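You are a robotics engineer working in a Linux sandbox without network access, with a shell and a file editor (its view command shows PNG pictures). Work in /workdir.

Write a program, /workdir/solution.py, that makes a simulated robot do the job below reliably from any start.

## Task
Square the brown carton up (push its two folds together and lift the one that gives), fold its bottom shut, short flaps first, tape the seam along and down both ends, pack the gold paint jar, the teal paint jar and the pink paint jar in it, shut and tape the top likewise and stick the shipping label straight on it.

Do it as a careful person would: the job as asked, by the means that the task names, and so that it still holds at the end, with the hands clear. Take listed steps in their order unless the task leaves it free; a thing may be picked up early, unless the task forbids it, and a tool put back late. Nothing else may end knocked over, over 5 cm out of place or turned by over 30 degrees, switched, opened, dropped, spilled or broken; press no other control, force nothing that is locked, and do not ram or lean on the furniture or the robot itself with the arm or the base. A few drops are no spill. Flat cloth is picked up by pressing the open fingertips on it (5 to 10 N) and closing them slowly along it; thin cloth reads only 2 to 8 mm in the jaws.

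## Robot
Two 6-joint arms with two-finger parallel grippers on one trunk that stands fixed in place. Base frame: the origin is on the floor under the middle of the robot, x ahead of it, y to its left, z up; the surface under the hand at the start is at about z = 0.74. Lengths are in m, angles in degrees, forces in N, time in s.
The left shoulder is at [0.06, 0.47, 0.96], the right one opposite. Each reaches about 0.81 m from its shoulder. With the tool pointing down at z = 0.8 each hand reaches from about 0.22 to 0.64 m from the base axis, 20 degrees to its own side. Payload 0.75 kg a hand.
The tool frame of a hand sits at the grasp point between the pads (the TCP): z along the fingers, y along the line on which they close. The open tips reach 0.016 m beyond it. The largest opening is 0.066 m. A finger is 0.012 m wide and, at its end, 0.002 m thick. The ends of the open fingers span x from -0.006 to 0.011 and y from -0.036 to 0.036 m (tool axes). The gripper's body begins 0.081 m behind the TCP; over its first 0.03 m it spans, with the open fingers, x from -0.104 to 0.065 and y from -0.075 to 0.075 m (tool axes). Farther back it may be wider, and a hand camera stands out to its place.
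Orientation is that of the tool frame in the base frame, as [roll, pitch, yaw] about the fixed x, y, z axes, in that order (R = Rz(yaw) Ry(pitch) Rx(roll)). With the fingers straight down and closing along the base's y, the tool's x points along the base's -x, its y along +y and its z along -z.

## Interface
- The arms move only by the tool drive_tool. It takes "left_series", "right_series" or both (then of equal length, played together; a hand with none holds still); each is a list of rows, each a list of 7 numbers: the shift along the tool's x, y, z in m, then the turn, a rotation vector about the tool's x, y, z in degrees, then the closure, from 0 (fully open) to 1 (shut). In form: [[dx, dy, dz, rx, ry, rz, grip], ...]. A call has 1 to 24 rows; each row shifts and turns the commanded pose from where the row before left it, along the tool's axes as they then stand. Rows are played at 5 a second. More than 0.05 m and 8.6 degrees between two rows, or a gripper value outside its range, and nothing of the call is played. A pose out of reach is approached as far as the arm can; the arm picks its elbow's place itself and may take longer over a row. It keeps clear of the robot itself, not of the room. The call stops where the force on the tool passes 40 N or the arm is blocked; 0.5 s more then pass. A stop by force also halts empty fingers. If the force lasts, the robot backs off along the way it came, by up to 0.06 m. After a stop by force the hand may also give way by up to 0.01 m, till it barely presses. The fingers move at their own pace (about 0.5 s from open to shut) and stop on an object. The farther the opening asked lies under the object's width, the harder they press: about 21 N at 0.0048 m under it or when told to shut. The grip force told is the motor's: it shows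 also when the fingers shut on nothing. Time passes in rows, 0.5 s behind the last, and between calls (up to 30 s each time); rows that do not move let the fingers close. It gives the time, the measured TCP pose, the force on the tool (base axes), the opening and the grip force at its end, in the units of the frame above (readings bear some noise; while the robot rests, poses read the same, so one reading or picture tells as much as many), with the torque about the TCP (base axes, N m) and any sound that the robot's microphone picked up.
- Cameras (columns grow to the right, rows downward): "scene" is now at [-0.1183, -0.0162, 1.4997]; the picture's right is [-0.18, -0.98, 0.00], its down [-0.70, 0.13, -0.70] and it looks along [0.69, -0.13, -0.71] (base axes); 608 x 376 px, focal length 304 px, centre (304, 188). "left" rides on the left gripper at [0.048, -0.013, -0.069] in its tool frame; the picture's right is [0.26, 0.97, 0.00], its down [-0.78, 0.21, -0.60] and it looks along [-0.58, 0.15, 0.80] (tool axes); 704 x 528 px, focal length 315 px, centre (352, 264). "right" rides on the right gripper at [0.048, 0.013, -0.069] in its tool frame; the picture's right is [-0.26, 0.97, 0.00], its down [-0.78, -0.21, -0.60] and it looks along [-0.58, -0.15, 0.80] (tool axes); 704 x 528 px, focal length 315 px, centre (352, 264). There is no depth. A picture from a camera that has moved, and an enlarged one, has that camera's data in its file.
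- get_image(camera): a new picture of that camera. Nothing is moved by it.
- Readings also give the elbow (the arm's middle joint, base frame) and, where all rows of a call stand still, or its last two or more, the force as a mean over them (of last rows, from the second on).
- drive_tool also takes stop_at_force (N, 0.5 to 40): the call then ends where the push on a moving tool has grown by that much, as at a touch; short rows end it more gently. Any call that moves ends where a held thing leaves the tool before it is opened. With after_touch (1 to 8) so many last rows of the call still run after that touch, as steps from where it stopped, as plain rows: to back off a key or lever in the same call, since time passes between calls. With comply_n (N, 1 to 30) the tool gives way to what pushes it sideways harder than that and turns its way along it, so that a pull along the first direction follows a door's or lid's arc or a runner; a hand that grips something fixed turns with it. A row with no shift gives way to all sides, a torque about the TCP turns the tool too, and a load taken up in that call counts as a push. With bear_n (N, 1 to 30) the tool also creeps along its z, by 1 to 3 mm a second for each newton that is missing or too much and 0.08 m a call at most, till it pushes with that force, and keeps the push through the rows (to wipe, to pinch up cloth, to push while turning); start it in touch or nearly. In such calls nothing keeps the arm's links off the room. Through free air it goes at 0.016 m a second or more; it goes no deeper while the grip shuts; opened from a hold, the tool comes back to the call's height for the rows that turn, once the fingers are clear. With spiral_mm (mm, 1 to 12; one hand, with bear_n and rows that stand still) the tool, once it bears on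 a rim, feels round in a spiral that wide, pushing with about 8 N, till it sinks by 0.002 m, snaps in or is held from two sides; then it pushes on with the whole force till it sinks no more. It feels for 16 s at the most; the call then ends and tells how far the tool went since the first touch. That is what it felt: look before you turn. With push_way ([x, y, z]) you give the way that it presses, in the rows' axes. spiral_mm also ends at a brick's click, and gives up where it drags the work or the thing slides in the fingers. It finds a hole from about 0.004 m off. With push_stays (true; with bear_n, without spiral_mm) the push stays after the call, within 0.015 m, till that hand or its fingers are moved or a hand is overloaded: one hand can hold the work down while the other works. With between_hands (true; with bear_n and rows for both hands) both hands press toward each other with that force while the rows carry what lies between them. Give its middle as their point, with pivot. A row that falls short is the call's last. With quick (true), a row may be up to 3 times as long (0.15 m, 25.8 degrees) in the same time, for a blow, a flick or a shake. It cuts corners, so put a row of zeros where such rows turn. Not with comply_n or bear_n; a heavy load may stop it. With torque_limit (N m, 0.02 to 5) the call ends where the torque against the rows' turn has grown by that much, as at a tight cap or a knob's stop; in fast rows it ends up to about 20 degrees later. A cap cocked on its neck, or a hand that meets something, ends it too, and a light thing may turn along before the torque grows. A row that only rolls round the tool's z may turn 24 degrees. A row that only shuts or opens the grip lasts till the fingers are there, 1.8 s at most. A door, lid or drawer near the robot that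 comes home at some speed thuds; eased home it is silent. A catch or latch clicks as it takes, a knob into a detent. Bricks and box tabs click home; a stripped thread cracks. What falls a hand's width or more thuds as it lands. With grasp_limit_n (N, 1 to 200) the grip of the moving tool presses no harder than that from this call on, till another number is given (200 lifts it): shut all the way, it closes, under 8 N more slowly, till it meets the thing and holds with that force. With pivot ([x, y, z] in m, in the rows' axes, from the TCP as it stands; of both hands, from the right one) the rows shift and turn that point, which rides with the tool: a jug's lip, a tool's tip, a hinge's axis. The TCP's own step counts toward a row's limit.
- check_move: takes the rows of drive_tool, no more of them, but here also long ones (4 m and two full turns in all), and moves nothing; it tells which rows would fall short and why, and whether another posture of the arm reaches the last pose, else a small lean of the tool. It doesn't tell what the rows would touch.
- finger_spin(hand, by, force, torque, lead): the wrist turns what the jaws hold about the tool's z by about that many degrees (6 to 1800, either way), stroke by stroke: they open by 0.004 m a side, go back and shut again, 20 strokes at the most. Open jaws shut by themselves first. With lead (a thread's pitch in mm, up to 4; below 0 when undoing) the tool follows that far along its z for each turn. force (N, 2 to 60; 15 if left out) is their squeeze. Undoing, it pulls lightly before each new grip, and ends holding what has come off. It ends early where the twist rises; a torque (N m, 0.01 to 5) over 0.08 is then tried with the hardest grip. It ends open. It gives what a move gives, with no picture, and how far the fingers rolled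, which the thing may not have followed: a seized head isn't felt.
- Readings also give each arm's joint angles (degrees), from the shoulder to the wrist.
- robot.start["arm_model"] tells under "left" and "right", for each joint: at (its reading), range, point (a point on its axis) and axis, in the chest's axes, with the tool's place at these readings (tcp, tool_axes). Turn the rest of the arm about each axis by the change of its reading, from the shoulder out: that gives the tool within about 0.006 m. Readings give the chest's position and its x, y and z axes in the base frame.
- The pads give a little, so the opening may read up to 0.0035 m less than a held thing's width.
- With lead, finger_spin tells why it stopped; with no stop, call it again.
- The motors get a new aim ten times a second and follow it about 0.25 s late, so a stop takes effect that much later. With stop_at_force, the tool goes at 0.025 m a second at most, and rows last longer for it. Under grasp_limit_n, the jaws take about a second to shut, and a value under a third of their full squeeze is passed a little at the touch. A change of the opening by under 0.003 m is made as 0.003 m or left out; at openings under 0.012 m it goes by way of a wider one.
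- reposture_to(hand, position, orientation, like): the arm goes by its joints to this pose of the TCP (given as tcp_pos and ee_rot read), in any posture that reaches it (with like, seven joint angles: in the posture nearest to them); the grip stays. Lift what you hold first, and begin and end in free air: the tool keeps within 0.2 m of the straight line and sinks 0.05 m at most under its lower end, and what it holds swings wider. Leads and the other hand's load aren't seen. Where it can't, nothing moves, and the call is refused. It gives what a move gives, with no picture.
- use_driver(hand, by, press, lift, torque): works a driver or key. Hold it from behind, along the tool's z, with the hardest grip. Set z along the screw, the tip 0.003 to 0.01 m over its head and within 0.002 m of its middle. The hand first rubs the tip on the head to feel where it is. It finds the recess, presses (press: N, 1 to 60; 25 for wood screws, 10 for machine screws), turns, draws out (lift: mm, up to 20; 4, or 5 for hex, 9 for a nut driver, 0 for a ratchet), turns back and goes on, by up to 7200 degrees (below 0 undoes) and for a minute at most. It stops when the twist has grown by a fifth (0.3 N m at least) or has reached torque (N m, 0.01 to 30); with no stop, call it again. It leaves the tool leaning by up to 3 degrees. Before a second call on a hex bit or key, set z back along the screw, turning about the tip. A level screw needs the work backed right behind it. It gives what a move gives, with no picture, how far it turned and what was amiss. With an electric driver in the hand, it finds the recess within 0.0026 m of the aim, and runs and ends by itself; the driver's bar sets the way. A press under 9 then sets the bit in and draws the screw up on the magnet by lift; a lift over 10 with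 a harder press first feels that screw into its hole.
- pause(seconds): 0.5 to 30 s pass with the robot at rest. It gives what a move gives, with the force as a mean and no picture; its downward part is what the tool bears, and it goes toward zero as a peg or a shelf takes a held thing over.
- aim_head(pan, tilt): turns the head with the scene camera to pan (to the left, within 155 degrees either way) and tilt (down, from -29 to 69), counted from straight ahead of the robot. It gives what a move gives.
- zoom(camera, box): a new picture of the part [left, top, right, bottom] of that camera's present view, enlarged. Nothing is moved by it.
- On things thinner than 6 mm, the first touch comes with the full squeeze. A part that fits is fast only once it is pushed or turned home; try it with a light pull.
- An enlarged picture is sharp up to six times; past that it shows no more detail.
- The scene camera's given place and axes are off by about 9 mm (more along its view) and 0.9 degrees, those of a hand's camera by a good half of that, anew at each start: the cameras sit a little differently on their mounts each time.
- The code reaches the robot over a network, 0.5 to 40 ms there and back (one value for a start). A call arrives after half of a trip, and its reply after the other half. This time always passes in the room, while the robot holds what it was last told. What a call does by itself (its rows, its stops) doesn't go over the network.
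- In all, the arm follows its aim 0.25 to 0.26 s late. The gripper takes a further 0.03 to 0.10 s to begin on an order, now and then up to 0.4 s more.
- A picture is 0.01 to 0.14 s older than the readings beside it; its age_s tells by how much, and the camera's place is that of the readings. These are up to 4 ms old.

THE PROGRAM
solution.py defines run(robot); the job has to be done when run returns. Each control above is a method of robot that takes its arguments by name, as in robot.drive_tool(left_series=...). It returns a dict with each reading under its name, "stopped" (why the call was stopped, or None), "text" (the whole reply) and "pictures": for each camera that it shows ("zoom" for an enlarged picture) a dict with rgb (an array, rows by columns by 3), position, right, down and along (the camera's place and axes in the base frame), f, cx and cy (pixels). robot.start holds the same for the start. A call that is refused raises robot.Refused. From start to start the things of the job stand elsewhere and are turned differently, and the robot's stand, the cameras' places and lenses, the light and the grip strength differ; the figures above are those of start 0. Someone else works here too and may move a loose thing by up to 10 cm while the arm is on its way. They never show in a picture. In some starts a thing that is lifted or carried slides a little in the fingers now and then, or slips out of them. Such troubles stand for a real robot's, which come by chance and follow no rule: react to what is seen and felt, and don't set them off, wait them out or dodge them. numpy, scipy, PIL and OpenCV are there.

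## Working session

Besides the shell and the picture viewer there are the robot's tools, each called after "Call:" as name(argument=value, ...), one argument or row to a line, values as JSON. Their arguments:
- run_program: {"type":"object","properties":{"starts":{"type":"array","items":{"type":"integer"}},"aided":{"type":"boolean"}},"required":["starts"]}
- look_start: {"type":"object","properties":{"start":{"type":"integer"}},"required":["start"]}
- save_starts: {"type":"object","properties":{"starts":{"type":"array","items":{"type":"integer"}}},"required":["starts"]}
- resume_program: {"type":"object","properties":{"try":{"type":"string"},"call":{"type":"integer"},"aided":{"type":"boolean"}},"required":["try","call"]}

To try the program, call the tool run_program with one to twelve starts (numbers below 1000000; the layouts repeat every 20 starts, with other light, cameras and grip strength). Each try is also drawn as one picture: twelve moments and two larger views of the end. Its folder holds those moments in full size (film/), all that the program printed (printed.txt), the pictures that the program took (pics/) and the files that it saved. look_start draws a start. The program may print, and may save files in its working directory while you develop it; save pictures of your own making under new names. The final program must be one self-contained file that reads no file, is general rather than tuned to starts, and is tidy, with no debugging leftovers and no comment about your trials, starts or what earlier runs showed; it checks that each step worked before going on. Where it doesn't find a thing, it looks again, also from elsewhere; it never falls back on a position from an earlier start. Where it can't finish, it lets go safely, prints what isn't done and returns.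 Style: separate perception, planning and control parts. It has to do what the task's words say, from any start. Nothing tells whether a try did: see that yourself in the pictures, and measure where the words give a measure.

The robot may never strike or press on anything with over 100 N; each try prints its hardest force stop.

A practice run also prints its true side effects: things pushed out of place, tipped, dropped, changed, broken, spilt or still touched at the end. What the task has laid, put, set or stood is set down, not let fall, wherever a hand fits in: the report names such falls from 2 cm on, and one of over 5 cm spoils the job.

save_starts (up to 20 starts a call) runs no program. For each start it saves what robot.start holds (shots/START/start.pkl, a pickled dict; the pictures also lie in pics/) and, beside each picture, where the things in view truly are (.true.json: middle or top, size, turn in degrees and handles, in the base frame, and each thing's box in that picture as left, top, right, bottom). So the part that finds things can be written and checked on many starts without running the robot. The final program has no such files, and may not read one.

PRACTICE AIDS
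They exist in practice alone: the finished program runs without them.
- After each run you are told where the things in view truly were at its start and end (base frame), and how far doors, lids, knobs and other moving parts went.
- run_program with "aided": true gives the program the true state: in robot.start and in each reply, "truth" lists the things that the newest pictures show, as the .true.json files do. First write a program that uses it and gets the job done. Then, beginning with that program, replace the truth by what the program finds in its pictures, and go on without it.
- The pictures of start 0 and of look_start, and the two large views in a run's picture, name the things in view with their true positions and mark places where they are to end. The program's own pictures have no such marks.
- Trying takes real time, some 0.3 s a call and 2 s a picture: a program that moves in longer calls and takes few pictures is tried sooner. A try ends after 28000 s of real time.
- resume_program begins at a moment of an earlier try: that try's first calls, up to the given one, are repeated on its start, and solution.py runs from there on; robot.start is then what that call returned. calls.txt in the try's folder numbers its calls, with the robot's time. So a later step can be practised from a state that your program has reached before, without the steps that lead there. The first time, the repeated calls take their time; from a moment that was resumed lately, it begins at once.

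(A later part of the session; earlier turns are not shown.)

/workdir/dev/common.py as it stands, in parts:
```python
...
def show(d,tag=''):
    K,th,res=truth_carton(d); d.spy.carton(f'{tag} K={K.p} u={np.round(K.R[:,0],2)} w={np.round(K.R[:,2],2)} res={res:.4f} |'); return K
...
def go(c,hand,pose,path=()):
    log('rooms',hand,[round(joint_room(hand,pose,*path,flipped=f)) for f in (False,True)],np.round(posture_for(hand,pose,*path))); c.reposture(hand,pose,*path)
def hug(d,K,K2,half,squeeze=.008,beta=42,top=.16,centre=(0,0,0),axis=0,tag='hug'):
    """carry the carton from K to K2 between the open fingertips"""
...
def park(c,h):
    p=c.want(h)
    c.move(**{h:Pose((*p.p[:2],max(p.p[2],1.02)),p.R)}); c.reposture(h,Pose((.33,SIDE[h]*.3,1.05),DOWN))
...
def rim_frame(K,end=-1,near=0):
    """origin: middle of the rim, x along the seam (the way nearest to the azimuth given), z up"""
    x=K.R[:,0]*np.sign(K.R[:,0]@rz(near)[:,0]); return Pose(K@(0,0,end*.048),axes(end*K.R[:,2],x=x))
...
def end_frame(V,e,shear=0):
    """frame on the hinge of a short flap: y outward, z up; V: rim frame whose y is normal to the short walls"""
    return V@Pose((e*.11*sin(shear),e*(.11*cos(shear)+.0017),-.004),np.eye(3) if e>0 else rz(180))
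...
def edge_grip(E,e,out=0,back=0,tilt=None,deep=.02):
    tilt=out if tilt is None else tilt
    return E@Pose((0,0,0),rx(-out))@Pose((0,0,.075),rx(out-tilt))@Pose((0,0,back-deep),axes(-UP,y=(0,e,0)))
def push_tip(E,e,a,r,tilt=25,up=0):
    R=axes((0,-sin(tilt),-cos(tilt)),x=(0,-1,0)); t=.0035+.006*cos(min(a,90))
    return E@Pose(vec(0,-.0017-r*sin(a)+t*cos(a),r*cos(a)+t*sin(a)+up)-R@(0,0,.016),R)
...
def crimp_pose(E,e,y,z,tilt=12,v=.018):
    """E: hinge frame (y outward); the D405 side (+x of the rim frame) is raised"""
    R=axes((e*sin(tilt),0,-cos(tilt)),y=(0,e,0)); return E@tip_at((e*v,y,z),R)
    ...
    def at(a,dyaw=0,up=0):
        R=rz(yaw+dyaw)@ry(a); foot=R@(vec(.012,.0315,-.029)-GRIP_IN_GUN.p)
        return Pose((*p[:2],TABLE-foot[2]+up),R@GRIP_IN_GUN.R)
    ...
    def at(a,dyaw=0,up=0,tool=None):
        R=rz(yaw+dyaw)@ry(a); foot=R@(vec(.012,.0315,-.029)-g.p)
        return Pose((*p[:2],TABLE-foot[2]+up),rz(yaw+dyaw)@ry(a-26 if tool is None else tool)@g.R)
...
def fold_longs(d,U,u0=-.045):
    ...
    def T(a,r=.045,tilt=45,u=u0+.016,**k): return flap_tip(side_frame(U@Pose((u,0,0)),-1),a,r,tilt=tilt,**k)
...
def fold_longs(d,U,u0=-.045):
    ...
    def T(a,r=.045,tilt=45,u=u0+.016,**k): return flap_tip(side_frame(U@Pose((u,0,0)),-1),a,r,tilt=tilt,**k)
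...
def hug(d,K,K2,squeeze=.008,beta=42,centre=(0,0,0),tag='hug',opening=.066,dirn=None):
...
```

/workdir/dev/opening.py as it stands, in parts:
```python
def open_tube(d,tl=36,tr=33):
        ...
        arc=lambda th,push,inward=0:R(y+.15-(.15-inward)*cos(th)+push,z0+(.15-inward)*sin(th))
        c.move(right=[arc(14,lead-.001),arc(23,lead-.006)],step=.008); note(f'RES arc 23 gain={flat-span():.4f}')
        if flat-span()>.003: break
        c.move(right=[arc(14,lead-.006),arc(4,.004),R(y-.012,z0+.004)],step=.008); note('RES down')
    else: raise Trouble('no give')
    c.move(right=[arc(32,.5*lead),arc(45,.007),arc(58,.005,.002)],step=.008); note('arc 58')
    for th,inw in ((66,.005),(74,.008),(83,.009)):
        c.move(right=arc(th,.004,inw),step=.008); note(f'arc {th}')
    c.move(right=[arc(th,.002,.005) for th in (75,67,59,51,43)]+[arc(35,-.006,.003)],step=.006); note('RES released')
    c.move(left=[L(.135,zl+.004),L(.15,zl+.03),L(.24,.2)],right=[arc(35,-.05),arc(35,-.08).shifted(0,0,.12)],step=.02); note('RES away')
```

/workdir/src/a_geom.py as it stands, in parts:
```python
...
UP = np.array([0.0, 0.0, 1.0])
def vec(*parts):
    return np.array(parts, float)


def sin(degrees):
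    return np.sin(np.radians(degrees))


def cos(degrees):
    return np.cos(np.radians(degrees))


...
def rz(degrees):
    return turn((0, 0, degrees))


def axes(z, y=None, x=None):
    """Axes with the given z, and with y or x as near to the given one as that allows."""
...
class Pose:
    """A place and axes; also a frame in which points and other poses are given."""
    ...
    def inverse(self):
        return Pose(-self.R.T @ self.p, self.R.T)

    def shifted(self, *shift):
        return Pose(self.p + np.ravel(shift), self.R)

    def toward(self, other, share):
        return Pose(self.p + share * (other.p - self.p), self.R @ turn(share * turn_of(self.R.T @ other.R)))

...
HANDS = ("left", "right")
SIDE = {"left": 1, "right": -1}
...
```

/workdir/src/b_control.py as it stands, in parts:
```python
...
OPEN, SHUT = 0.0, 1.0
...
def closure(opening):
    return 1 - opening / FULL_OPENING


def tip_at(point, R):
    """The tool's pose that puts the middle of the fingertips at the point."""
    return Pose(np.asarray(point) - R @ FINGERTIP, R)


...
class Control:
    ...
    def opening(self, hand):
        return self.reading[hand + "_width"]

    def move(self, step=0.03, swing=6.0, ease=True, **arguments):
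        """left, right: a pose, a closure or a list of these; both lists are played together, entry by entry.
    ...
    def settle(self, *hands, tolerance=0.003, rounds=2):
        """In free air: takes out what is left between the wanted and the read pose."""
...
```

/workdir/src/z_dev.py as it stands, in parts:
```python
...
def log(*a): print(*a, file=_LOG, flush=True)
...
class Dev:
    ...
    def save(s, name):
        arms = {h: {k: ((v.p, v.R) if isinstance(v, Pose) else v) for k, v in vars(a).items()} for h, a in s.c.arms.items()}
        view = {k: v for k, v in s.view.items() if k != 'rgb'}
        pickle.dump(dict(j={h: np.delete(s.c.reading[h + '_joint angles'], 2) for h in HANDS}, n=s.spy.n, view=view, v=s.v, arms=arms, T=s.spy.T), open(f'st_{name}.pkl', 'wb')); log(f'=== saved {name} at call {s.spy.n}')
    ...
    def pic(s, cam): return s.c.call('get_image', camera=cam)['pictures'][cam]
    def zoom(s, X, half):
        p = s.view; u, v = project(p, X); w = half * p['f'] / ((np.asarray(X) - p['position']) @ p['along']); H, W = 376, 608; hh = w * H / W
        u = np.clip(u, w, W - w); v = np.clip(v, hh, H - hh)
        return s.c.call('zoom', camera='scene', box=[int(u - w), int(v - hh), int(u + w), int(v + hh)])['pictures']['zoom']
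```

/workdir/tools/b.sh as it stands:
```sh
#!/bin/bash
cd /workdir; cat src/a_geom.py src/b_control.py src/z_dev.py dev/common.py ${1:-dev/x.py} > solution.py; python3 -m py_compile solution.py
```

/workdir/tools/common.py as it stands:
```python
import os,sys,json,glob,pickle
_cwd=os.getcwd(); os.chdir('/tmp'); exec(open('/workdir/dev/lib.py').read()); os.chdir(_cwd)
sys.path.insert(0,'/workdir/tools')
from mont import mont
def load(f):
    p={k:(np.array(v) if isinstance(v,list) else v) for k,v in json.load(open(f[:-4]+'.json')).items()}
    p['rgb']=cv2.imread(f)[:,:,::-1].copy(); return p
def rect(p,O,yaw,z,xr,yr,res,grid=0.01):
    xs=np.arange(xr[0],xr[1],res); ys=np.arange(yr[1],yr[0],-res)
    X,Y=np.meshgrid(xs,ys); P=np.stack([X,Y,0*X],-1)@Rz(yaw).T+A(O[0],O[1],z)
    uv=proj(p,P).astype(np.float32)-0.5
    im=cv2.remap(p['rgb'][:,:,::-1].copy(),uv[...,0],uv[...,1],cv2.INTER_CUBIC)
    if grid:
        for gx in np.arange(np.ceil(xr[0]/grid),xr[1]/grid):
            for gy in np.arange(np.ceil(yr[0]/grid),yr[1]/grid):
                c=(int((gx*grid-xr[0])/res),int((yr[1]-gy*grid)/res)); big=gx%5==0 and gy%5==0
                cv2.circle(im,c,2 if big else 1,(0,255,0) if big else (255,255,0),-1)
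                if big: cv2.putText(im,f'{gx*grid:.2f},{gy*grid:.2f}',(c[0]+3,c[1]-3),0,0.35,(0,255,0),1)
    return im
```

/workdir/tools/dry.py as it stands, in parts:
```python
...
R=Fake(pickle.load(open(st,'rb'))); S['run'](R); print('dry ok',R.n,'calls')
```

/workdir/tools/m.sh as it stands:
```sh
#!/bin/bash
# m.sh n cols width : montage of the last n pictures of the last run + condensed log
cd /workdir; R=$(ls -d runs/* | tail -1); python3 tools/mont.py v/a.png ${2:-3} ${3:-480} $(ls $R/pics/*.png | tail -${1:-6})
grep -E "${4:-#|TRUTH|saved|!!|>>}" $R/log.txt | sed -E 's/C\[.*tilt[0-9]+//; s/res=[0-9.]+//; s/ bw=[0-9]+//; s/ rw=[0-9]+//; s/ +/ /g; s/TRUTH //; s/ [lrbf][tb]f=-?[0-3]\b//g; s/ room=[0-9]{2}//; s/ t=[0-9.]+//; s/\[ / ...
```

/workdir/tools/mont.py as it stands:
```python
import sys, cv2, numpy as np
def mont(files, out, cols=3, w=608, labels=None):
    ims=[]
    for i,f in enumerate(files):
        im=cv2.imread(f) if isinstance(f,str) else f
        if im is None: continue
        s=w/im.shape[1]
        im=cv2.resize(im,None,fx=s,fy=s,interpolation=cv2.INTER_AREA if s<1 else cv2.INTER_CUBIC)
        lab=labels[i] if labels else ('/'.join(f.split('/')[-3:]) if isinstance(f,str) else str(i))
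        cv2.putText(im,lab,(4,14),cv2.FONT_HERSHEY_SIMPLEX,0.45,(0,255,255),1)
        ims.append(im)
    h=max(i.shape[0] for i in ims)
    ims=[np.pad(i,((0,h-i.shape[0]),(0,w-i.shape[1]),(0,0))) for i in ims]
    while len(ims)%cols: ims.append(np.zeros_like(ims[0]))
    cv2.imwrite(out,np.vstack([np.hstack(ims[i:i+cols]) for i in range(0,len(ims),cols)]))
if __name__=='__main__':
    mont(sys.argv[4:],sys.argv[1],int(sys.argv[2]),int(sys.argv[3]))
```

Call:
resume_program(
  try="070_start10",
  call=207,
  aided=true,
)

```text
start 10: the program ran to its end; ended at 530 s after 45 calls; force stops 0; side effects: none; picture: runs/079_start10/film.png
truly, at the start (base frame, m): brown carton middle [0.402, 0.021, 0.742], turned -88.0 degrees; gold paint jar middle [0.402, 0.213, 0.772], turned -104.0 degrees; brown carton inside top [0.36, 0.02, 0.818], turned -88.0 degrees; teal paint jar middle [0.441, 0.288, 0.772], turned -21.0 degrees; pink paint jar middle [0.544, 0.166, 0.772], turned 41.0 degrees; shipping label middle [0.601, 0.278, 0.815], turned -87.0 degrees; brown carton back bottom flap middle [0.32, -0.131, 0.751], turned to 0.0 degrees (shut 90.0, open 0.0); brown carton back wall middle [0.406, -0.129, 0.751], turned to 178.0 degrees (shut 90.0, open 0.0); brown carton front bottom flap middle [0.316, 0.019, 0.742], turned to 0.0 degrees (shut 90.0, open 0.0); brown carton left bottom flap middle [0.319, 0.054, 0.748], turned to 0.0 degrees (shut 90.0, open 0.0); brown carton left wall middle [0.401, 0.056, 0.748], turned to 2.0 degrees (shut 90.0, open 0.0); brown carton back top flap middle [0.492, -0.127, 0.751], turned to 0.0 degrees (shut 90.0, open 0.0); brown carton front top flap middle [0.488, 0.023, 0.742], turned to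 0.0 degrees (shut 90.0, open 0.0); brown carton left top flap middle [0.484, 0.058, 0.748], turned to 0.0 degrees (shut 90.0, open 0.0); purple t-shirt middle [0.449, 0.453, 0.761], its own corners (two of the hem, then the upper outer ends) [[0.406, 0.445, 0.745], [0.392, 0.472, 0.742], [0.435, 0.408, 0.741], [0.392, 0.527, 0.741]], the middle of its top edge [0.488, 0.442, 0.746], 27% lying open; label feeder middle [0.627, 0.279, 0.777], turned -87.0 degrees
truly, at the end (base frame, m): brown carton middle [0.387, -0.029, 0.895], turned -78.0 degrees; gold paint jar middle [0.337, 0.337, 0.772], turned -93.0 degrees; teal paint jar middle [0.502, 0.326, 0.772], turned -21.0 degrees; pink paint jar middle [0.554, 0.181, 0.772], turned 31.0 degrees; shipping label middle [0.601, 0.278, 0.815], turned -87.0 degrees; brown carton left wall middle [0.364, 0.077, 0.818], turned to 87.8 degrees (shut 90.0, open 0.0); brown carton right wall middle [0.412, -0.141, 0.819], turned to 87.8 degrees (shut 90.0, open 0.0); brown carton left bottom flap middle [0.416, 0.05, 0.82], turned to 89.9 degrees (shut 90.0, open 0.0); brown carton right top flap middle [0.332, -0.159, 0.819], turned to -1.0 degrees (shut 90.0, open 0.0); brown carton left top flap middle [0.284, 0.059, 0.818], turned to 0.9 degrees (shut 90.0, open 0.0); brown carton right bottom flap middle [0.447, -0.094, 0.817], turned to 89.9 degrees (shut 90.0, open 0.0); brown carton front bottom flap middle [0.434, -0.019, 0.857], turned to 90.2 degrees (shut 90.0, open 0.0); brown carton front top flap middle [0.303, -0.048, 0.894], turned to 1.3 degrees (shut 90.0, open 0.0); brown carton back bottom flap middle [0.436, -0.024, 0.78], turned to 90.2 degrees (shut 90.0, open 0.0); red tape gun middle [0.485, -0.386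, 0.769], turned 24.0 degrees; brown carton back wall middle [0.389, -0.034, 0.742], turned to 92.2 degrees (shut 90.0, open 0.0)
truly, parts that move: brown carton back bottom flap turns from 90 (shut) to 0 (open) degrees: 0 at the start, 0 to 90.3 on the way, 90.2 at the end; brown carton back wall turns from 90 (shut) to 0 (open) degrees: 178 at the start, 92.1 to 178 on the way, 92.2 at the end; brown carton front bottom flap turns from 90 (shut) to 0 (open) degrees: 0 at the start, 0 to 90.3 on the way, 90.2 at the end; brown carton left bottom flap turns from 90 (shut) to 0 (open) degrees: 0 at the start, 0 to 90 on the way, 89.9 at the end; brown carton left wall turns from 90 (shut) to 0 (open) degrees: 2 at the start, 2 to 87.9 on the way, 87.8 at the end; brown carton back top flap turns from 90 (shut) to 0 (open) degrees: 0 at the start, -5.4 to 4 on the way, 1.3 at the end; brown carton front top flap turns from 90 (shut) to 0 (open) degrees: 0 at the start, 0 to 8.1 on the way, 1.3 at the end; brown carton left top flap turns from 90 (shut) to 0 (open) degrees: 0 at the start, 0 to 0.9 on the way, 0.9 at the end
```

```bash
cd /workdir && tools/m.sh 6 3 480 "TRUTH|saved|!!|>>"
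```

```text
 start K=[0.38 -0.1221 0.8634] u=[-0.81 0.58 0. ] w=[0. 0.01 -1. ] | bbf=90 btf=-5 fbf=90 ftf=8 lbf=90 lw=88
 >> [-0.125 -0.004 68. ] roller [-146. 0. -14.] lean 63 side -1 0.0217 []
 >> [-0.105 0. 70. 0. ] roller [-126. -1. -13.] lean 65 side -2 0.0217 []
 >> [-0.095 0.006 72. 0.004] roller [-126. -1. -14.] lean 65 side -3 0.022 []
 >> [-0.085 0.012 74. 0.008] roller [-126. -7. -23.] lean 62 side -5 0.023 []
 !! ['heard: rip']
 >> [-0.075 0.018 76. 0.012] roller [-126. -13. -28.] lean 61 side -8 0.0243 ['rip']
 !! ['heard: rip']
 >> [-0.075 -0.002 76. 0.012] roller [-128. -14. -48.] lean 60 side -9 0.0245 ['rip']
 !! ['heard: snap']
 >> [-0.16 0.06 15. ] roller [-196. 8. 60.] lean 6 side 1 0.0232 ['snap']
 K=[0.381 -0.123 0.8636] u=[-0.81 0.58 0. ] w=[0. 0. -1.] | bbf=90 btf=-5 fbf=90 ftf=7 lbf=90 lw=88
 >> [0.06 0.12 -10. ] roller [42. 3. 124.] lean -15 side -1 0.0225 []
 >> over place gun in hand: handle off [-27. -9. 263.] pitch 107.5 pry 117.0
 >> {'name': 'red tape gun', 'centre': [0.386, -0.418, 1.036], 'size': [0.307, 0.125, 0.058], 'yaw': 147.0, 'tilt': 54, 'foot_top_z': [0.891, 1.18], 'handles': [[0.441, -0.432, 1.112]]}
 >> {'name': 'red tape gun', 'centre': [0.386, -0.418, 1.036], 'size': [0.307, 0.125, 0.058], 'yaw': 147.0, 'tilt': 54, 'foot_top_z': [0.891, 1.18], 'handles': [[0.441, -0.432, 1.112]]} [0.489 -0.407 
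 taped K=[0.382 -0.1115 0.864 ] u=[-0.82 0.57 -0. ] w=[0. 0. -1.] | bbf=90 fbf=90 lbf=90 lw=88
=== saved taped at call 234
 gap 18 K=[0.382 -0.1115 0.864 ] u=[-0.82 0.57 0. ] w=[0. 0. -1.] | bbf=90 fbf=90 lbf=90 lw=88
 hug gap 0 K=[0.378 -0.1116 0.864 ] u=[-0.83 0.55 0. ] w=[0. 0. -1.] | bbf=90 fbf=90 lbf=90 lw=88
 hug gap -0.008 K=[0.3779 -0.1149 0.8641] u=[-0.84 0.54 -0. ] w=[0. 0. -1.] | bbf=90 fbf=90 lbf=90 lw=88
 hug 0 K=[0.3772 -0.115 0.8809] u=[-0.84 0.55 -0.01] w=[0.01 -0.01 -1. ] | bbf=90 fbf=90 lbf=90 lw=88 rbf=90
 >> off [-5. -3. -4.] [-0. -0. 1.]
 hug 1 K=[0.3837 -0.1036 0.8935] u=[-0.76 0.65 0.06] w=[-0.21 -0.14 -0.97] | bbf=90 fbf=90 lbf=90 lw=88 rbf=90
 >> off [-1. -6. -7.] [-1. -1. 1.]
 hug 2 K=[0.389 -0.0913 0.8975] u=[-0.66 0.74 0.1 ] w=[-0.42 -0.26 -0.87] | bbf=90 fbf=90 lbf=90 lw=88 rbf=90
 >> off [1. -7. -9.] [-2. -2. 0.]
 hug 3 K=[0.3934 -0.078 0.8918] u=[-0.54 0.83 0.12] w=[-0.63 -0.31 -0.71] | bbf=90 btf=4 fbf=90 lbf=90 lw=88 rbf=90
 >> off [2. -7. -12.] [-2. -2. 0.]
 hug 4 K=[0.3917 -0.0626 0.8789] u=[-0.42 0.9 0.12] w=[-0.82 -0.32 -0.48] | bbf=90 fbf=90 lbf=90 lw=88 rbf=90
 >> off [-2. -5. -12.] [-2. -0. 1.]
 hug 5 K=[0.3882 -0.0479 0.8541] u=[-0.32 0.95 0.07] w=[-0.92 -0.29 -0.27] | bbf=90 fbf=90 lbf=90 lw=88 rbf=90
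 >> off [-9. -4. -16.] [-2. -2. 2.]
 hug 6 K=[0.384 -0.0338 0.8263] u=[-0.23 0.97 -0.02] w=[-0.97 -0.23 -0.1 ] | bbf=90 fbf=90 lbf=90 lw=88 rbf=90
 >> off [-16. -4. -16.] [-1. -6. 3.]
 hug 7 K=[0.3876 -0.0325 0.819 ] u=[-0.21 0.98 -0. ] w=[-0.98 -0.21 -0.01] | bbf=90 fbf=90 lbf=90 lw=88 rbf=90
 >> off [-12. -3. -7.] [-1. -1. 2.]
 RES hug released K=[0.3881 -0.0318 0.8185] u=[-0.21 0.98 -0. ] w=[-0.98 -0.21 -0. ] | bbf=90 fbf=90 lbf=90 lw=88
=== saved lying at call 252
```

View /workdir/v/a.png

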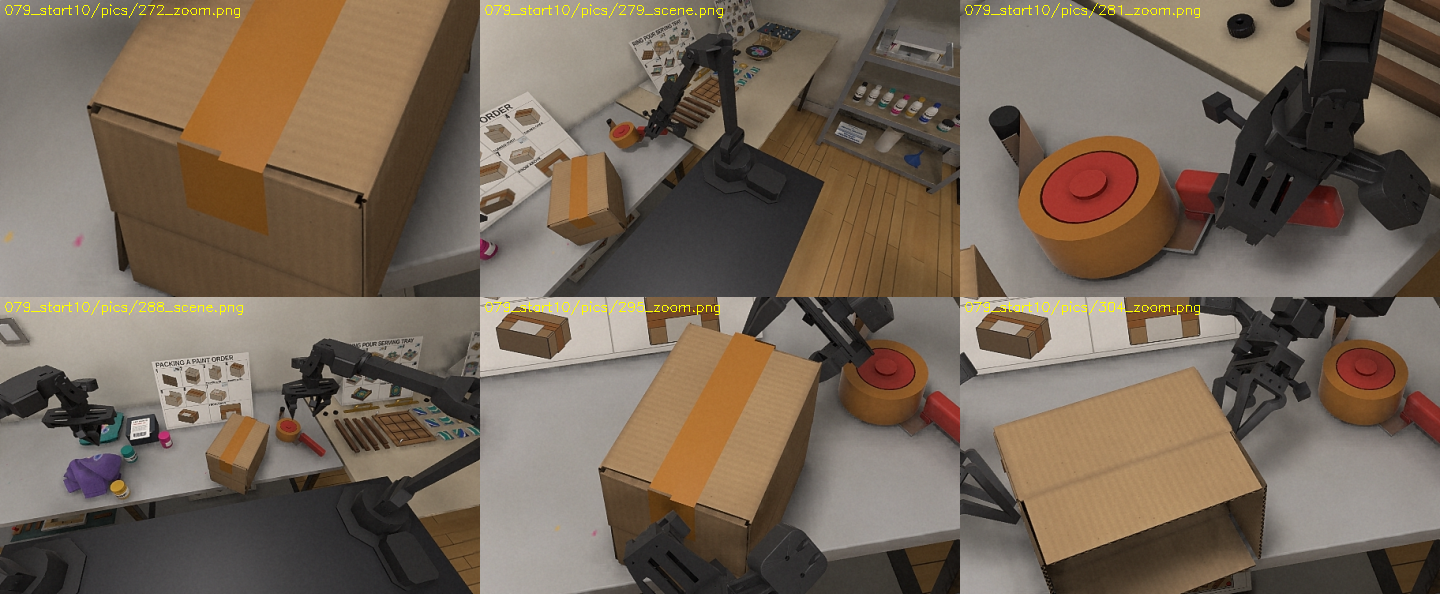

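```bash
cd /workdir
cat >> dev/common.py <<'EOF'
def jar_axes(U,sign,tilt): return U.R@axes((0,sign*sin(tilt),-cos(tilt)),x=(0,-sign,0))
def pack(d,name,sign,tilt,spots,az=0):
    c=d.c; K=show(d,name); U=rim_frame(K,end=1,near=-90); R=jar_axes(U,sign,tilt); p=np.array(d.spy.T[name+' paint jar']['centre']); p[2]=.801
    P=Pose(p,rz(az)@R); at=lambda uv,z:Pose((*(U@(*uv,0))[:2],z),R)
    go(c,'left',P.shifted(0,0,.12),[P,P.shifted(0,0,.2),at(spots[0],1.0),at(spots[-1],.81)]); c.move(left=[OPEN,P.shifted(0,0,.04)]); c.settle('left'); c.move(left=[P,SHUT,SHUT],step=.015); log('   >> width',c.opening('left'))
    c.move(left=[P.shifted(0,0,.2),at(spots[0],1.0)]); c.settle('left'); d.pic('left')
    def tell(tag):
        j=d.spy.fresh.get(name+' paint jar'); log('   >>',tag,j and (np.round((U.inverse()@j['centre'])*1000),j['centre'][2],j['tilt']))
    tell('over'); c.move(left=at(spots[0],.84),step=.02); tell('in'); c.move(left=[at(s,.815) for s in spots],step=.006); tell('there'); show(d); d.zoom(U.p,.2)
    c.move(left=at(spots[-1],.803),step=.004); tell('down'); c.move(left=[closure(.058),at(spots[-1],.84),at(spots[0],.86),at(spots[0],.96)],step=.015); tell('released')
EOF
cat > dev/x.py <<'EOF'
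def run(robot):
    d=Dev(robot,'/workdir/runs/079_start10/st_lying.pkl'); c=d.c; real=robot.start['text']
    K=show(d,'start'); x=K.R[:,0]; K2=Pose((.385,.02,.8),axes(UP,x=(0,np.sign(x[1]),0)))
    K2=hug(d,K,K2,centre=(0,0,.008)); park(c,'right'); d.save('upright')
    if not real: return
    pack(d,'pink',1,15,[(0,.036),(0,.053)]); pack(d,'teal',-1,15,[(0,-.036),(0,-.053)]); pack(d,'gold',-1,8,[(.045,0),(.002,0)])
    park(c,'left'); K=show(d,'packed'); U=rim_frame(K,end=1,near=-90); d.zoom(U.p,.2); d.save('packed')
    for n in ('pink','teal','gold'): j=d.spy.T[n+' paint jar']; log('   >>',n,np.round((U.inverse()@j['centre'])*1000),j['tilt'])
EOF
tools/b.sh && python3 tools/dry.py; grep -E "rooms|^\[|^ \[" /tmp/dry/log.txt
```

```text
dry ok 21 calls
rooms left [-122, 24] [ 54.   8. 139.  16. -30. -63.]
rooms right [-107, 22] [ 20.  14. 129. -76. -44. -12.]
```

Call:
resume_program(
  try="079_start10",
  call=252,
  aided=true,
)

```text
start 10: the program ran to its end; ended at 641 s after 59 calls; force stops 0; side effects: none; picture: runs/080_start10/film.png
truly, at the start (base frame, m): brown carton middle [0.402, 0.021, 0.742], turned -88.0 degrees; gold paint jar middle [0.402, 0.213, 0.772], turned -104.0 degrees; brown carton inside top [0.36, 0.02, 0.818], turned -88.0 degrees; teal paint jar middle [0.441, 0.288, 0.772], turned -21.0 degrees; pink paint jar middle [0.544, 0.166, 0.772], turned 41.0 degrees; shipping label middle [0.601, 0.278, 0.815], turned -87.0 degrees; brown carton back bottom flap middle [0.32, -0.131, 0.751], turned to 0.0 degrees (shut 90.0, open 0.0); brown carton back wall middle [0.406, -0.129, 0.751], turned to 178.0 degrees (shut 90.0, open 0.0); brown carton front bottom flap middle [0.316, 0.019, 0.742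], turned to 0.0 degrees (shut 90.0, open 0.0); brown carton left bottom flap middle [0.319, 0.054, 0.748], turned to 0.0 degrees (shut 90.0, open 0.0); brown carton left wall middle [0.401, 0.056, 0.748], turned to 2.0 degrees (shut 90.0, open 0.0); brown carton back top flap middle [0.492, -0.127, 0.751], turned to 0.0 degrees (shut 90.0, open 0.0); brown carton front top flap middle [0.488, 0.023, 0.742], turned to 0.0 degrees (shut 90.0, open 0.0); brown carton left top flap middle [0.484, 0.058, 0.748], turned to 0.0 degrees (shut 90.0, open 0.0); purple t-shirt middle [0.449, 0.453, 0.761], its own corners (two of the hem, then the upper outer ends) [[0.406, 0.445, 0.745], [0.392, 0.472, 0.742], [0.435, 0.408, 0.741], [0.392, 0.527, 0.741]], the middle of its top edge [0.488, 0.442, 0.746], 27% lying open; label feeder middle [0.627, 0.279, 0.777], turned -87.0 degrees
truly, at the end (base frame, m): brown carton middle [0.457, 0.01, 0.79], turned -96.0 degrees; gold paint jar middle [0.377, -0.002, 0.777], turned -94.0 degrees; brown carton inside top [0.381, 0.018, 0.748], turned -96.0 degrees; teal paint jar middle [0.33, 0.014, 0.775], turned -19.0 degrees; pink paint jar middle [0.424, 0.007, 0.776], turned 31.0 degrees; shipping label middle [0.601, 0.278, 0.815], turned -87.0 degrees; brown carton left top flap middle [0.392, 0.125, 0.872], turned to 1.4 degrees (shut 90.0, open 0.0); brown carton right top flap middle [0.369, -0.094, 0.872], turned to 4.1 degrees (shut 90.0, open 0.0); brown carton left wall middle [0.392, 0.126, 0.79], turned to 87.9 degrees (shut 90.0, open 0.0); brown carton back top flap middle [0.304, 0.02, 0.876], turned to -0.7 degrees (shut 90.0, open 0.0); brown carton right wall middle [0.369, -0.096, 0.79], turned to 87.9 degrees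 (shut 90.0, open 0.0); red tape gun middle [0.485, -0.386, 0.769], turned 24.0 degrees; purple t-shirt middle [0.449, 0.453, 0.761], its own corners (two of the hem, then the upper outer ends) [[0.406, 0.445, 0.745], [0.392, 0.472, 0.742], [0.435, 0.408, 0.741], [0.392, 0.527, 0.741]], the middle of its top edge [0.488, 0.442, 0.746], 27% lying open; brown carton front top flap middle [0.457, 0.01, 0.876], turned to 1.3 degrees (shut 90.0, open 0.0); brown carton left bottom flap middle [0.39, 0.088, 0.745], turned to 89.8 degrees (shut 90.0, open 0.0); brown carton back wall middle [0.304, 0.02, 0.79], turned to 92.1 degrees (shut 90.0, open 0.0)
truly, parts that move: brown carton back bottom flap turns from 90 (shut) to 0 (open) degrees: 0 at the start, 0 to 90.3 on the way, 90 at the end; brown carton back wall turns from 90 (shut) to 0 (open) degrees: 178 at the start, 92.1 to 178 on the way, 92.1 at the end; brown carton front bottom flap turns from 90 (shut) to 0 (open) degrees: 0 at the start, 0 to 90.3 on the way, 90.1 at the end; brown carton left bottom flap turns from 90 (shut) to 0 (open) degrees: 0 at the start, 0 to 90 on the way, 89.8 at the end; brown carton left wall turns from 90 (shut) to 0 (open) degrees: 2 at the start, 2 to 87.9 on the way, 87.9 at the end; brown carton back top flap turns from 90 (shut) to 0 (open) degrees: 0 at the start, -5.4 to 3.7 on the way, -0.7 at the end; brown carton front top flap turns from 90 (shut) to 0 (open) degrees: 0 at the start, 0 to 8.1 on the way, 1.3 at the end; brown carton left top flap turns from 90 (shut) to 0 (open) degrees: 0 at the start, 0 to 1.7 on the way, 1.4 at the end
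```

```bash
cd /workdir && tools/m.sh 9 3 480 "RES|pink|teal|gold|packed|saved|!!|>>|rooms"
```

```text
rooms left [-122, 24] [54. 8. 139. 17. -30. -64.]
rooms right [-107, 22] [20. 14. 129. -76. -44. -12.]
 >> off [13. -4. -10.] [0. 1. -2.]
 >> off [9. -6. -17.] [-1. 1. -2.]
 >> off [7. -5. -16.] [-1. 1. -2.]
 >> off [3. -5. -19.] [-2. 1. -2.]
 >> off [-3. -4. -22.] [-4. 0. -1.]
 >> off [-10. -3. -23.] [-4. 1. 0.]
 >> off [-13. -2. -19.] [-2. 1. 0.]
 >> off [-8. 0. -8.] [0. -0. -1.]
 RES hug released K=[0.3765 0.02 0.79 ] u=[0.02 1. 0. ] w=[0. -0. 1.] | bbf=90 fbf=90 lbf=90 lw=88 rbf=90
=== saved upright at call 272
 pink K=[0.3765 0.02 0.79 ] u=[0.02 1. 0. ] w=[0. -0. 1.] | bbf=90 fbf=90 lbf=90 lw=88 rbf=90
rooms left [20, 3] [33. 38. 61. -8. 69. 34.]
 >> width 0.0452
 >> over (array([10., 34., 134.]), 0.972, 1)
 >> in (array([13., 32., -27.]), 0.811, 1)
 >> there (array([13., 51., -52.]), 0.786, 1)
 >> down (array([12., 51., -62.]), 0.776, 1)
 >> released (array([12., 51., -62.]), 0.776, 0)
 teal K=[0.3845 0.0147 0.79 ] u=[0.1 0.99 -0. ] w=[0. 0. 1.] | bbf=90 fbf=90 lw=88 rbf=90
rooms left [-99, -99] [17. 35. 66. 3. 94. -169.]
 >> width 0.045
 >> over (array([-0., -48., 124.]), 0.962, 2)
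 >> in (array([6., -39., -29.]), 0.809, 2)
 >> there (array([4., -53., -55.]), 0.783, 2)
 >> down (array([5., -55., -62.]), 0.776, 2)
 >> released (array([6., -55., -63.]), 0.775, 0)
 gold K=[0.3805 0.0153 0.79 ] u=[0.1 0.99 0. ] w=[-0. -0. 1.] | bbf=90 fbf=90 lw=88 rbf=90
rooms left [-99, -99] [24. 2. 116. 3. 70. -163.]
 >> width 0.045
 >> over (array([14., -34., 103.]), 0.941, 1)
 >> in (array([46., -11., -28.]), 0.81, 2)
 >> there (array([22., -7., -33.]), 0.805, 3)
 >> down (array([25., -5., -34.]), 0.804, 4)
 >> released (array([18., -2., -61.]), 0.777, 6)
 packed K=[0.3805 0.015 0.79 ] u=[0.1 0.99 -0. ] w=[-0. 0. 1.] | lbf=90 lw=88 rtf=4
=== saved packed at call 311
 >> pink [3. 44. -62.] 0
 >> teal [6. -50. -63.] 0
 >> gold [17. -2. -61.] 6
```

View /workdir/v/a.png

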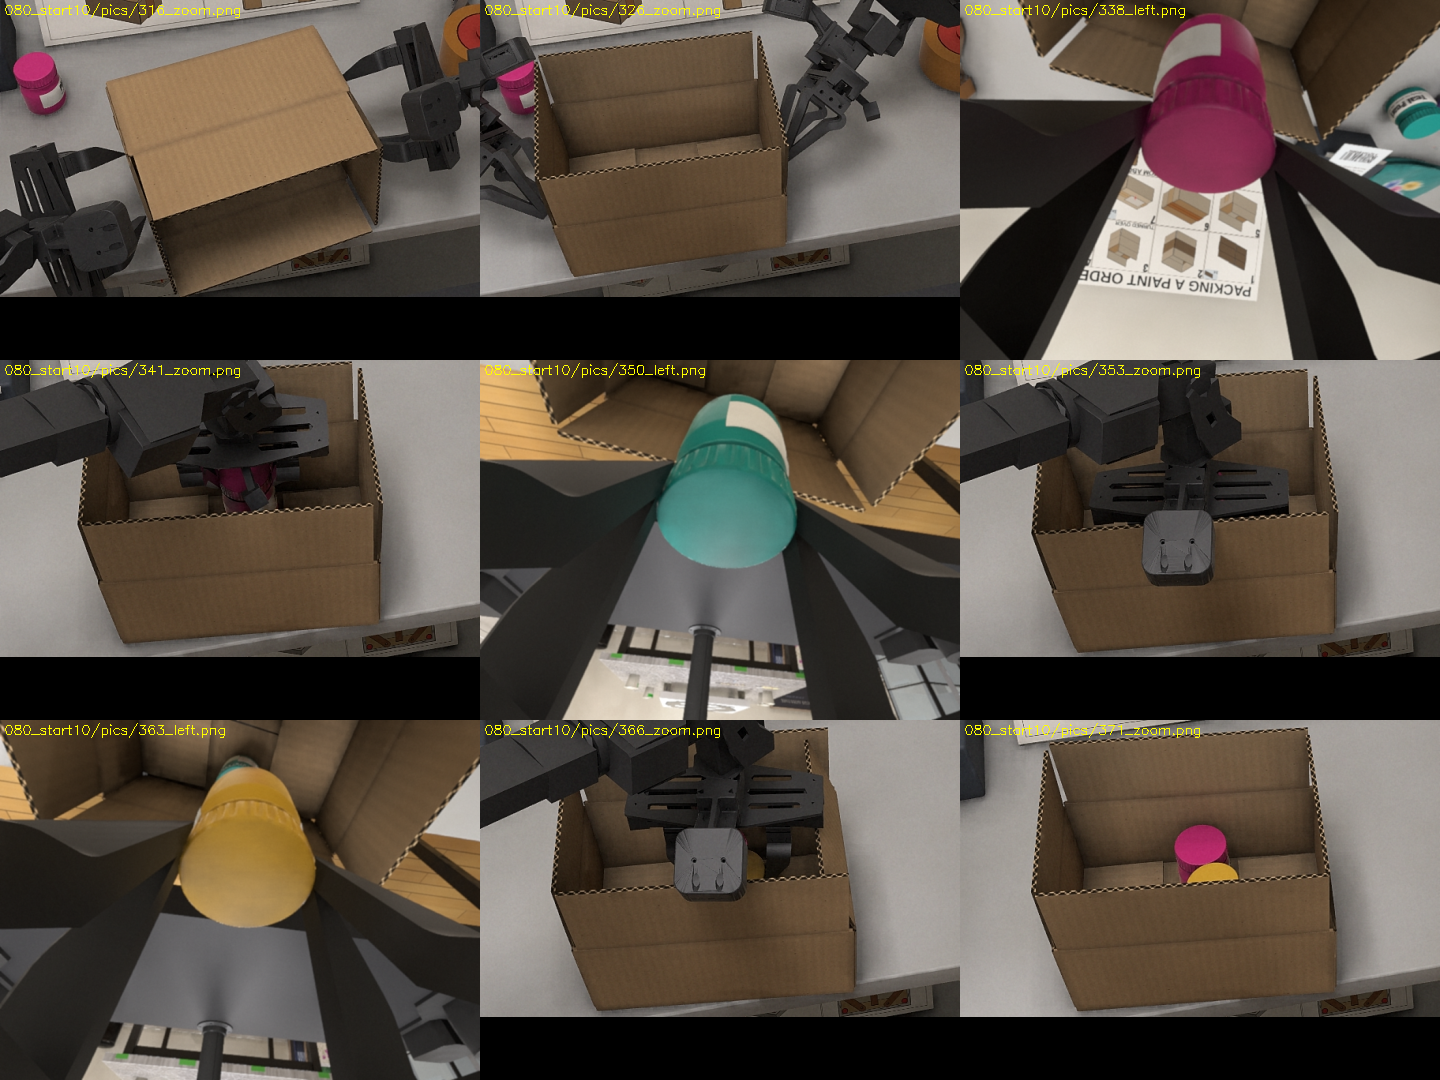

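```bash
cd /workdir
cat >> dev/common.py <<'EOF'
def v_frame(U): return U@Pose((0,0,0),rz(90))
def carry(d,U,U2,lift=.004):
    c=d.c; G=lambda h,U,out,back=0,tilt=None:edge_grip(end_frame(v_frame(U),SIDE[h]),SIDE[h],out,back,tilt)
    way=[U.toward(U2,t) for t in np.linspace(0,1,5)]
    for h in HANDS: go(c,h,G(h,U,2,.06,10),[G(h,W,10) for W in way])
    c.move(**{h:[OPEN,G(h,U,2,.045,10)] for h in HANDS}); c.settle(*HANDS); c.move(**{h:[G(h,U,2,0,10),SHUT] for h in HANDS},step=.01); show(d,'pinched')
    c.move(**{h:[G(h,W.shifted(0,0,lift),8) for W in way]+[G(h,U2,4)] for h in HANDS},step=.012,swing=4); show(d,'carried')
    c.move(**{h:[OPEN,G(h,U2,4,.06,12)] for h in HANDS},step=.012); return show(d,'RES released')
def shorts(d,U):
    c=d.c; V=v_frame(U); T=lambda h,a,r=.052,**k:push_tip(end_frame(V,SIDE[h]),SIDE[h],a,r,**k)
    for h in HANDS: go(c,h,T(h,-30,.07,up=.04),[T(h,95)])
    c.move(**{h:[closure(.05),T(h,-25,.06)] for h in HANDS}); c.settle(*HANDS)
    c.move(**{h:[T(h,a) for a in (-5,15,30,45,60,75,90,97)] for h in HANDS},step=.008); show(d,'pushed')
    c.move(**{h:[T(h,a) for a in (80,60,40)]+[T(h,20,.06,up=.05)] for h in HANDS},step=.012); show(d,'RES back')
    C=lambda h,y,z:crimp_pose(end_frame(V,SIDE[h]),SIDE[h],y,z)
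    for h in HANDS: go(c,h,C(h,-.014,.075),[C(h,0,-.025)])
    c.move(**{h:[OPEN,C(h,-.014,.055)] for h in HANDS}); c.settle(*HANDS)
    c.move(**{h:C(h,-.016,-.025) for h in HANDS},step=.008); show(d,'down'); d.zoom(V.p,.22)
    c.move(**{h:[closure(.04),C(h,-.008,-.025),closure(.025),C(h,-.004,-.025),SHUT] for h in HANDS},step=.008); show(d,f'shut {c.opening("left")} {c.opening("right")}')
    c.move(**{h:[closure(.03),C(h,-.01,-.025),OPEN,C(h,-.016,-.025),C(h,-.016,.02),C(h,-.016,.09)] for h in HANDS},step=.008); K=show(d,'RES up'); d.zoom(V.p,.22); return K
def jars_tell(d,U):
    for n in ('pink','teal','gold'): j=d.spy.T[n+' paint jar']; log('   >>',n,np.round((U.inverse()@j['centre'])*1000),j['tilt'])
EOF
cat > dev/x.py <<'EOF'
def run(robot):
    d=Dev(robot,'/workdir/runs/080_start10/st_packed.pkl'); c=d.c; real=robot.start['text']
    K=show(d,'start'); U=rim_frame(K,end=1,near=-90); U2=Pose((.385,-.11,U.p[2]),rz(-38))
    K=carry(d,U,U2); U=rim_frame(K,end=1,near=-45) if real else U2; d.save('carried'); jars_tell(d,U)
    K=shorts(d,U); U=rim_frame(K,end=1,near=-45) if real else U2; d.save('crimped'); jars_tell(d,U)
    park(c,'left'); park(c,'right'); fold_longs(d,U); d.save('held')
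EOF
tools/b.sh && python3 tools/dry.py; grep -E "rooms|^\[|^ \[" /tmp/dry/log.txt
```

```text
call 18 left room 13 far 0 [ 0.316 -0.033  0.904] [ 67.  57.  28. -11. 101. 117.]
call 19 left room 13 far 0.0 [ 0.317 -0.034  0.906] [ 67.  57.  27. -11. 101. 117.]
call 20 left room 13 far 0.0 [ 0.316 -0.033  0.905] [ 67.  57.  27. -11. 101. 117.]
call 21 left room 9 far 0.0 [ 0.319 -0.035  0.821] [ 67.  61.  36. -10.  90. 119.]
call 23 left room 9 far 0 [ 0.31  -0.034  0.847] [ 67.  54.  44. -10.  86. 121.]
call 24 left room 9 far 0.0 [ 0.315 -0.023  0.963] [ 66.  51.  27. -11. 104. 116.]
call 26 left room 15 far 0.0 [0.304 0.002 1.029] [ 66.  45.  27. -11. 111. 115.]
call 36 right room 5 far 0 [ 0.332 -0.132  0.868] [ 51.   9. 132. 170.   6. -81.]
call 37 right room 1 far 0 [ 0.337 -0.126  0.845] [ 51.  14. 131. 174.  10. -85.]
call 38 right room 0 far 0 [ 0.334 -0.13   0.829] [ 51.  17. 132. 175.  12. -87.]
call 42 right room 3 far 0 [ 0.333 -0.131  0.914] [ 51.   2. 130.  35.   2.  54.]
dry ok 43 calls
rooms left [32, -10] [42. 20. 84.  9. 70. 33.]
rooms right [33, -29] [47. 20. 85.  6. 67. 51.]
rooms left [26, 11] [  73.   21.   87.  -18.   53. -137.]
rooms right [24, 3] [ 22.  46.  44.  22. 102.  63.]
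rooms left [-99, -99] [ 67.  55.  27. -11. 103. 117.]
rooms right [35, -1] [ 36.  27.  79.   4.  63. -17.]
rooms left [31, -6] [ 50.  28.  79.   7.  44. -14.]
rooms right [1, -90] [ 50. -15. 143.  12.   7.  77.]
```

```bash
cd /workdir && cat >> dev/common.py <<'EOF'
def crimp_pose(E,e,y,z,tilt=12,v=.018):
    return E@tip_at((-v,y,z),axes((-sin(tilt),0,-cos(tilt)),x=(1,0,0)))
def flap_tip(E,a,r,tilt=45,up=0):
    """closed fingers, closing axis upright, behind the flap"""
    R=rz(28)@axes((0,-sin(tilt-4),-cos(tilt-4)),x=(1,0,0)); t=.0035+.004*cos(min(a,90))
    return E@tip_at(vec(0,-.0017-r*sin(a)+t*cos(a),r*cos(a)+t*sin(a)+up),R)
EOF
tools/b.sh && python3 tools/dry.py; grep -E "rooms|^\[|^ \[" /tmp/dry/log.txt
```

```text
call 26 left room 19 far 0.0 [ 0.289 -0.042  1.036] [ 62.  44.  27.  11. 101. -63.]
dry ok 41 calls
rooms left [32, -10] [42. 20. 84.  9. 70. 33.]
rooms right [33, -29] [47. 20. 85.  6. 67. 51.]
rooms left [26, 11] [  73.   21.   87.  -18.   53. -137.]
rooms right [24, 3] [ 22.  46.  44.  22. 102.  63.]
rooms left [21, 6] [ 62.  49.  40.  11.  87. -66.]
rooms right [35, -1] [ 36.  27.  79.   4.  63. -17.]
rooms left [31, -6] [ 50.  28.  79.   7.  44. -14.]
rooms right [43, -21] [ 35.  -9. 135.  54.  35.   4.]
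```

Call:
resume_program(
  try="080_start10",
  call=311,
  aided=true,
)

```text
start 10: the program ran to its end; ended at 714 s after 37 calls; force stops 0; side effects: order carton back top is still touched; order carton front top is still touched; picture: runs/081_start10/film.png
truly, at the start (base frame, m): brown carton middle [0.402, 0.021, 0.742], turned -88.0 degrees; gold paint jar middle [0.402, 0.213, 0.772], turned -104.0 degrees; brown carton inside top [0.36, 0.02, 0.818], turned -88.0 degrees; teal paint jar middle [0.441, 0.288, 0.772], turned -21.0 degrees; pink paint jar middle [0.544, 0.166, 0.772], turned 41.0 degrees; shipping label middle [0.601, 0.278, 0.815], turned -87.0 degrees; brown carton back bottom flap middle [0.32, -0.131, 0.751], turned to 0.0 degrees (shut 90.0, open 0.0); brown carton back wall middle [0.406, -0.129, 0.751], turned to 178.0 degrees (shut 90.0, open 0.0); brown carton front bottom flap middle [0.316, 0.019, 0.742], turned to 0.0 degrees (shut 90.0, open 0.0); brown carton left bottom flap middle [0.319, 0.054, 0.748], turned to 0.0 degrees (shut 90.0, open 0.0); brown carton left wall middle [0.401, 0.056, 0.748], turned to 2.0 degrees (shut 90.0, open 0.0); brown carton back top flap middle [0.492, -0.127, 0.751], turned to 0.0 degrees (shut 90.0, open 0.0); brown carton front top flap middle [0.488, 0.023, 0.742], turned to 0.0 degrees (shut 90.0, open 0.0); brown carton left top flap middle [0.484, 0.058, 0.748], turned to 0.0 degrees (shut 90.0, open 0.0); purple t-shirt middle [0.449, 0.453, 0.761], its own corners (two of the hem, then the upper outer ends) [[0.406, 0.445, 0.745], [0.392, 0.472, 0.742], [0.435, 0.408, 0.741], [0.392, 0.527, 0.741]], the middle of its top edge [0.488, 0.442, 0.746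], 27% lying open; label feeder middle [0.627, 0.279, 0.777], turned -87.0 degrees
truly, at the end (base frame, m): brown carton middle [0.436, -0.053, 0.79], turned -37.0 degrees; gold paint jar middle [0.399, -0.125, 0.775], turned -32.0 degrees; pink paint jar middle [0.408, -0.078, 0.775], turned 92.0 degrees; shipping label middle [0.601, 0.278, 0.815], turned -87.0 degrees; brown carton left top flap middle [0.334, -0.07, 0.832], turned to 92.6 degrees (shut 90.0, open 0.0); brown carton back top flap middle [0.37, -0.148, 0.84], turned to 87.6 degrees (shut 90.0, open 0.0); brown carton front top flap middle [0.413, -0.083, 0.842], turned to 84.7 degrees (shut 90.0, open 0.0); brown carton left wall middle [0.303, -0.048, 0.79], turned to 87.9 degrees (shut 90.0, open 0.0); brown carton back wall middle [0.347, -0.178, 0.79], turned to 92.1 degrees (shut 90.0, open 0.0); brown carton right top flap middle [0.45, -0.162, 0.832], turned to 93.1 degrees (shut 90.0, open 0.0); brown carton left bottom flap middle [0.334, -0.07, 0.745], turned to 89.7 degrees (shut 90.0, open 0.0); brown carton back bottom flap middle [0.371, -0.148, 0.742], turned to 90.0 degrees (shut 90.0, open 0.0); brown carton front bottom flap middle [0.413, -0.084, 0.742], turned to 90.0 degrees (shut 90.0, open 0.0); brown carton right bottom flap middle [0.45, -0.162, 0.745], turned to 89.7 degrees (shut 90.0, open 0.0); red tape gun middle [0.485, -0.386, 0.769], turned 24.0 degrees; carton leaflet middle [0.744, -0.025, 0.873], turned -89.0 degrees
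truly, parts that move: brown carton back bottom flap turns from 90 (shut) to 0 (open) degrees: 0 at the start, 0 to 90.2 on the way, 90 at the end; brown carton back wall turns from 90 (shut) to 0 (open) degrees: 178 at the start, 92.1 to 178 on the way, 92.1 at the end; brown carton front bottom flap turns from 90 (shut) to 0 (open) degrees: 0 at the start, 0 to 90.2 on the way, 90 at the end; brown carton left bottom flap turns from 90 (shut) to 0 (open) degrees: 0 at the start, 0 to 89.9 on the way, 89.7 at the end; brown carton left wall turns from 90 (shut) to 0 (open) degrees: 2 at the start, 2 to 87.9 on the way, 87.9 at the end; brown carton back top flap turns from 90 (shut) to 0 (open) degrees: 0 at the start, -0.1 to 90.5 on the way, 87.6 at the end; brown carton front top flap turns from 90 (shut) to 0 (open) degrees: 0 at the start, 0 to 90.4 on the way, 84.7 at the end; brown carton left top flap turns from 90 (shut) to 0 (open) degrees: 0 at the start, -5.4 to 172 on the way, 92.6 at the end
```

```bash
cd /workdir && tools/m.sh 3 3 480 "TRUTH|saved|!!|>>"
```

```text
 start K=[0.38 0.0103 0.79 ] u=[0.16 0.99 0. ] w=[0. -0. 1.] | lbf=90 lw=88 rbf=90 rtf=4
 pinched K=[0.3865 0.0185 0.79 ] u=[0.21 0.98 -0. ] w=[0. -0. 1.] | bbf=90 fbf=90 lbf=90 lw=88 rbf=90 rtf=-4
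 carried K=[0.3883 -0.1126 0.7907] u=[-0.8 0.6 0. ] w=[0.01 0.01 1. ] | bbf=90 lbf=90 ltf=-5 lw=88 rbf=90
 RES released K=[0.3884 -0.1108 0.79 ] u=[-0.8 0.6 0. ] w=[0. 0. 1.] | bbf=90 lbf=90 lw=88 rbf=90
=== saved carried at call 318
 >> pink [-10. 40. -62.] 0
 >> teal [2. -50. -63.] 0
 >> gold [11. -3. -62.] 0
 pushed K=[0.3883 -0.1109 0.79 ] u=[-0.8 0.61 -0. ] w=[-0. -0. 1.] | bbf=90 lbf=90 ltf=87 lw=88 rbf=90 rtf=90
 RES back K=[0.3884 -0.1108 0.79 ] u=[-0.8 0.6 0. ] w=[0. 0. 1.] | bbf=90 lbf=90 ltf=43 lw=88 rbf=90 rtf=46
 down K=[0.3884 -0.1108 0.79 ] u=[-0.8 0.6 0. ] w=[0. 0. 1.] | bbf=90 lbf=90 ltf=118 lw=88 rbf=90 rtf=116
 shut 0.0075 0.006 K=[0.387 -0.1143 0.79 ] u=[-0.79 0.61 0. ] w=[0. -0. 1.] | bbf=90 lbf=90 ltf=172 lw=88 rbf=90 rtf=172
 RES up K=[0.3872 -0.1141 0.79 ] u=[-0.79 0.61 0. ] w=[-0. -0. 1.] | bbf=90 lbf=90 ltf=93 lw=88 rbf=90 rtf=93
=== saved crimped at call 334
 >> pink [-10. 40. -63.] 0
 >> teal [2. -50. -63.] 0
 >> gold [11. -3. -63.] 0
 flap (0, 15, 30, 45, 60) K=[0.3899 -0.1135 0.79 ] u=[-0.79 0.61 0. ] w=[0. -0. 1.] | bbf=90 btf=58 fbf=90 ftf=61 lbf=90 ltf=93 lw=88 rtf=93
 flap (75, 90) K=[0.3897 -0.113 0.79 ] u=[-0.79 0.61 0. ] w=[0. 0. 1.] | bbf=90 btf=87 fbf=90 ftf=89 lbf=90 ltf=93 lw=88 rbf=90 rtf=93
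 pressed K=[0.3897 -0.113 0.79 ] u=[-0.79 0.61 0. ] w=[0. 0. 1.] | bbf=90 btf=90 fbf=90 ftf=90 lbf=90 ltf=93 lw=88 rbf=90 rtf=93
 left over seam K=[0.3899 -0.113 0.79 ] u=[-0.79 0.61 -0. ] w=[-0. -0. 1.] | bbf=90 btf=90 fbf=90 ftf=86 lbf=90 ltf=93 lw=88 rbf=90 rtf=94
 RES left holds K=[0.3917 -0.1157 0.79 ] u=[-0.79 0.61 0. ] w=[0. 0. 1.] | bbf=90 btf=88 fbf=90 ftf=85 lbf=90 ltf=93 lw=88 rbf=90 rtf=93
=== saved held at call 348
```

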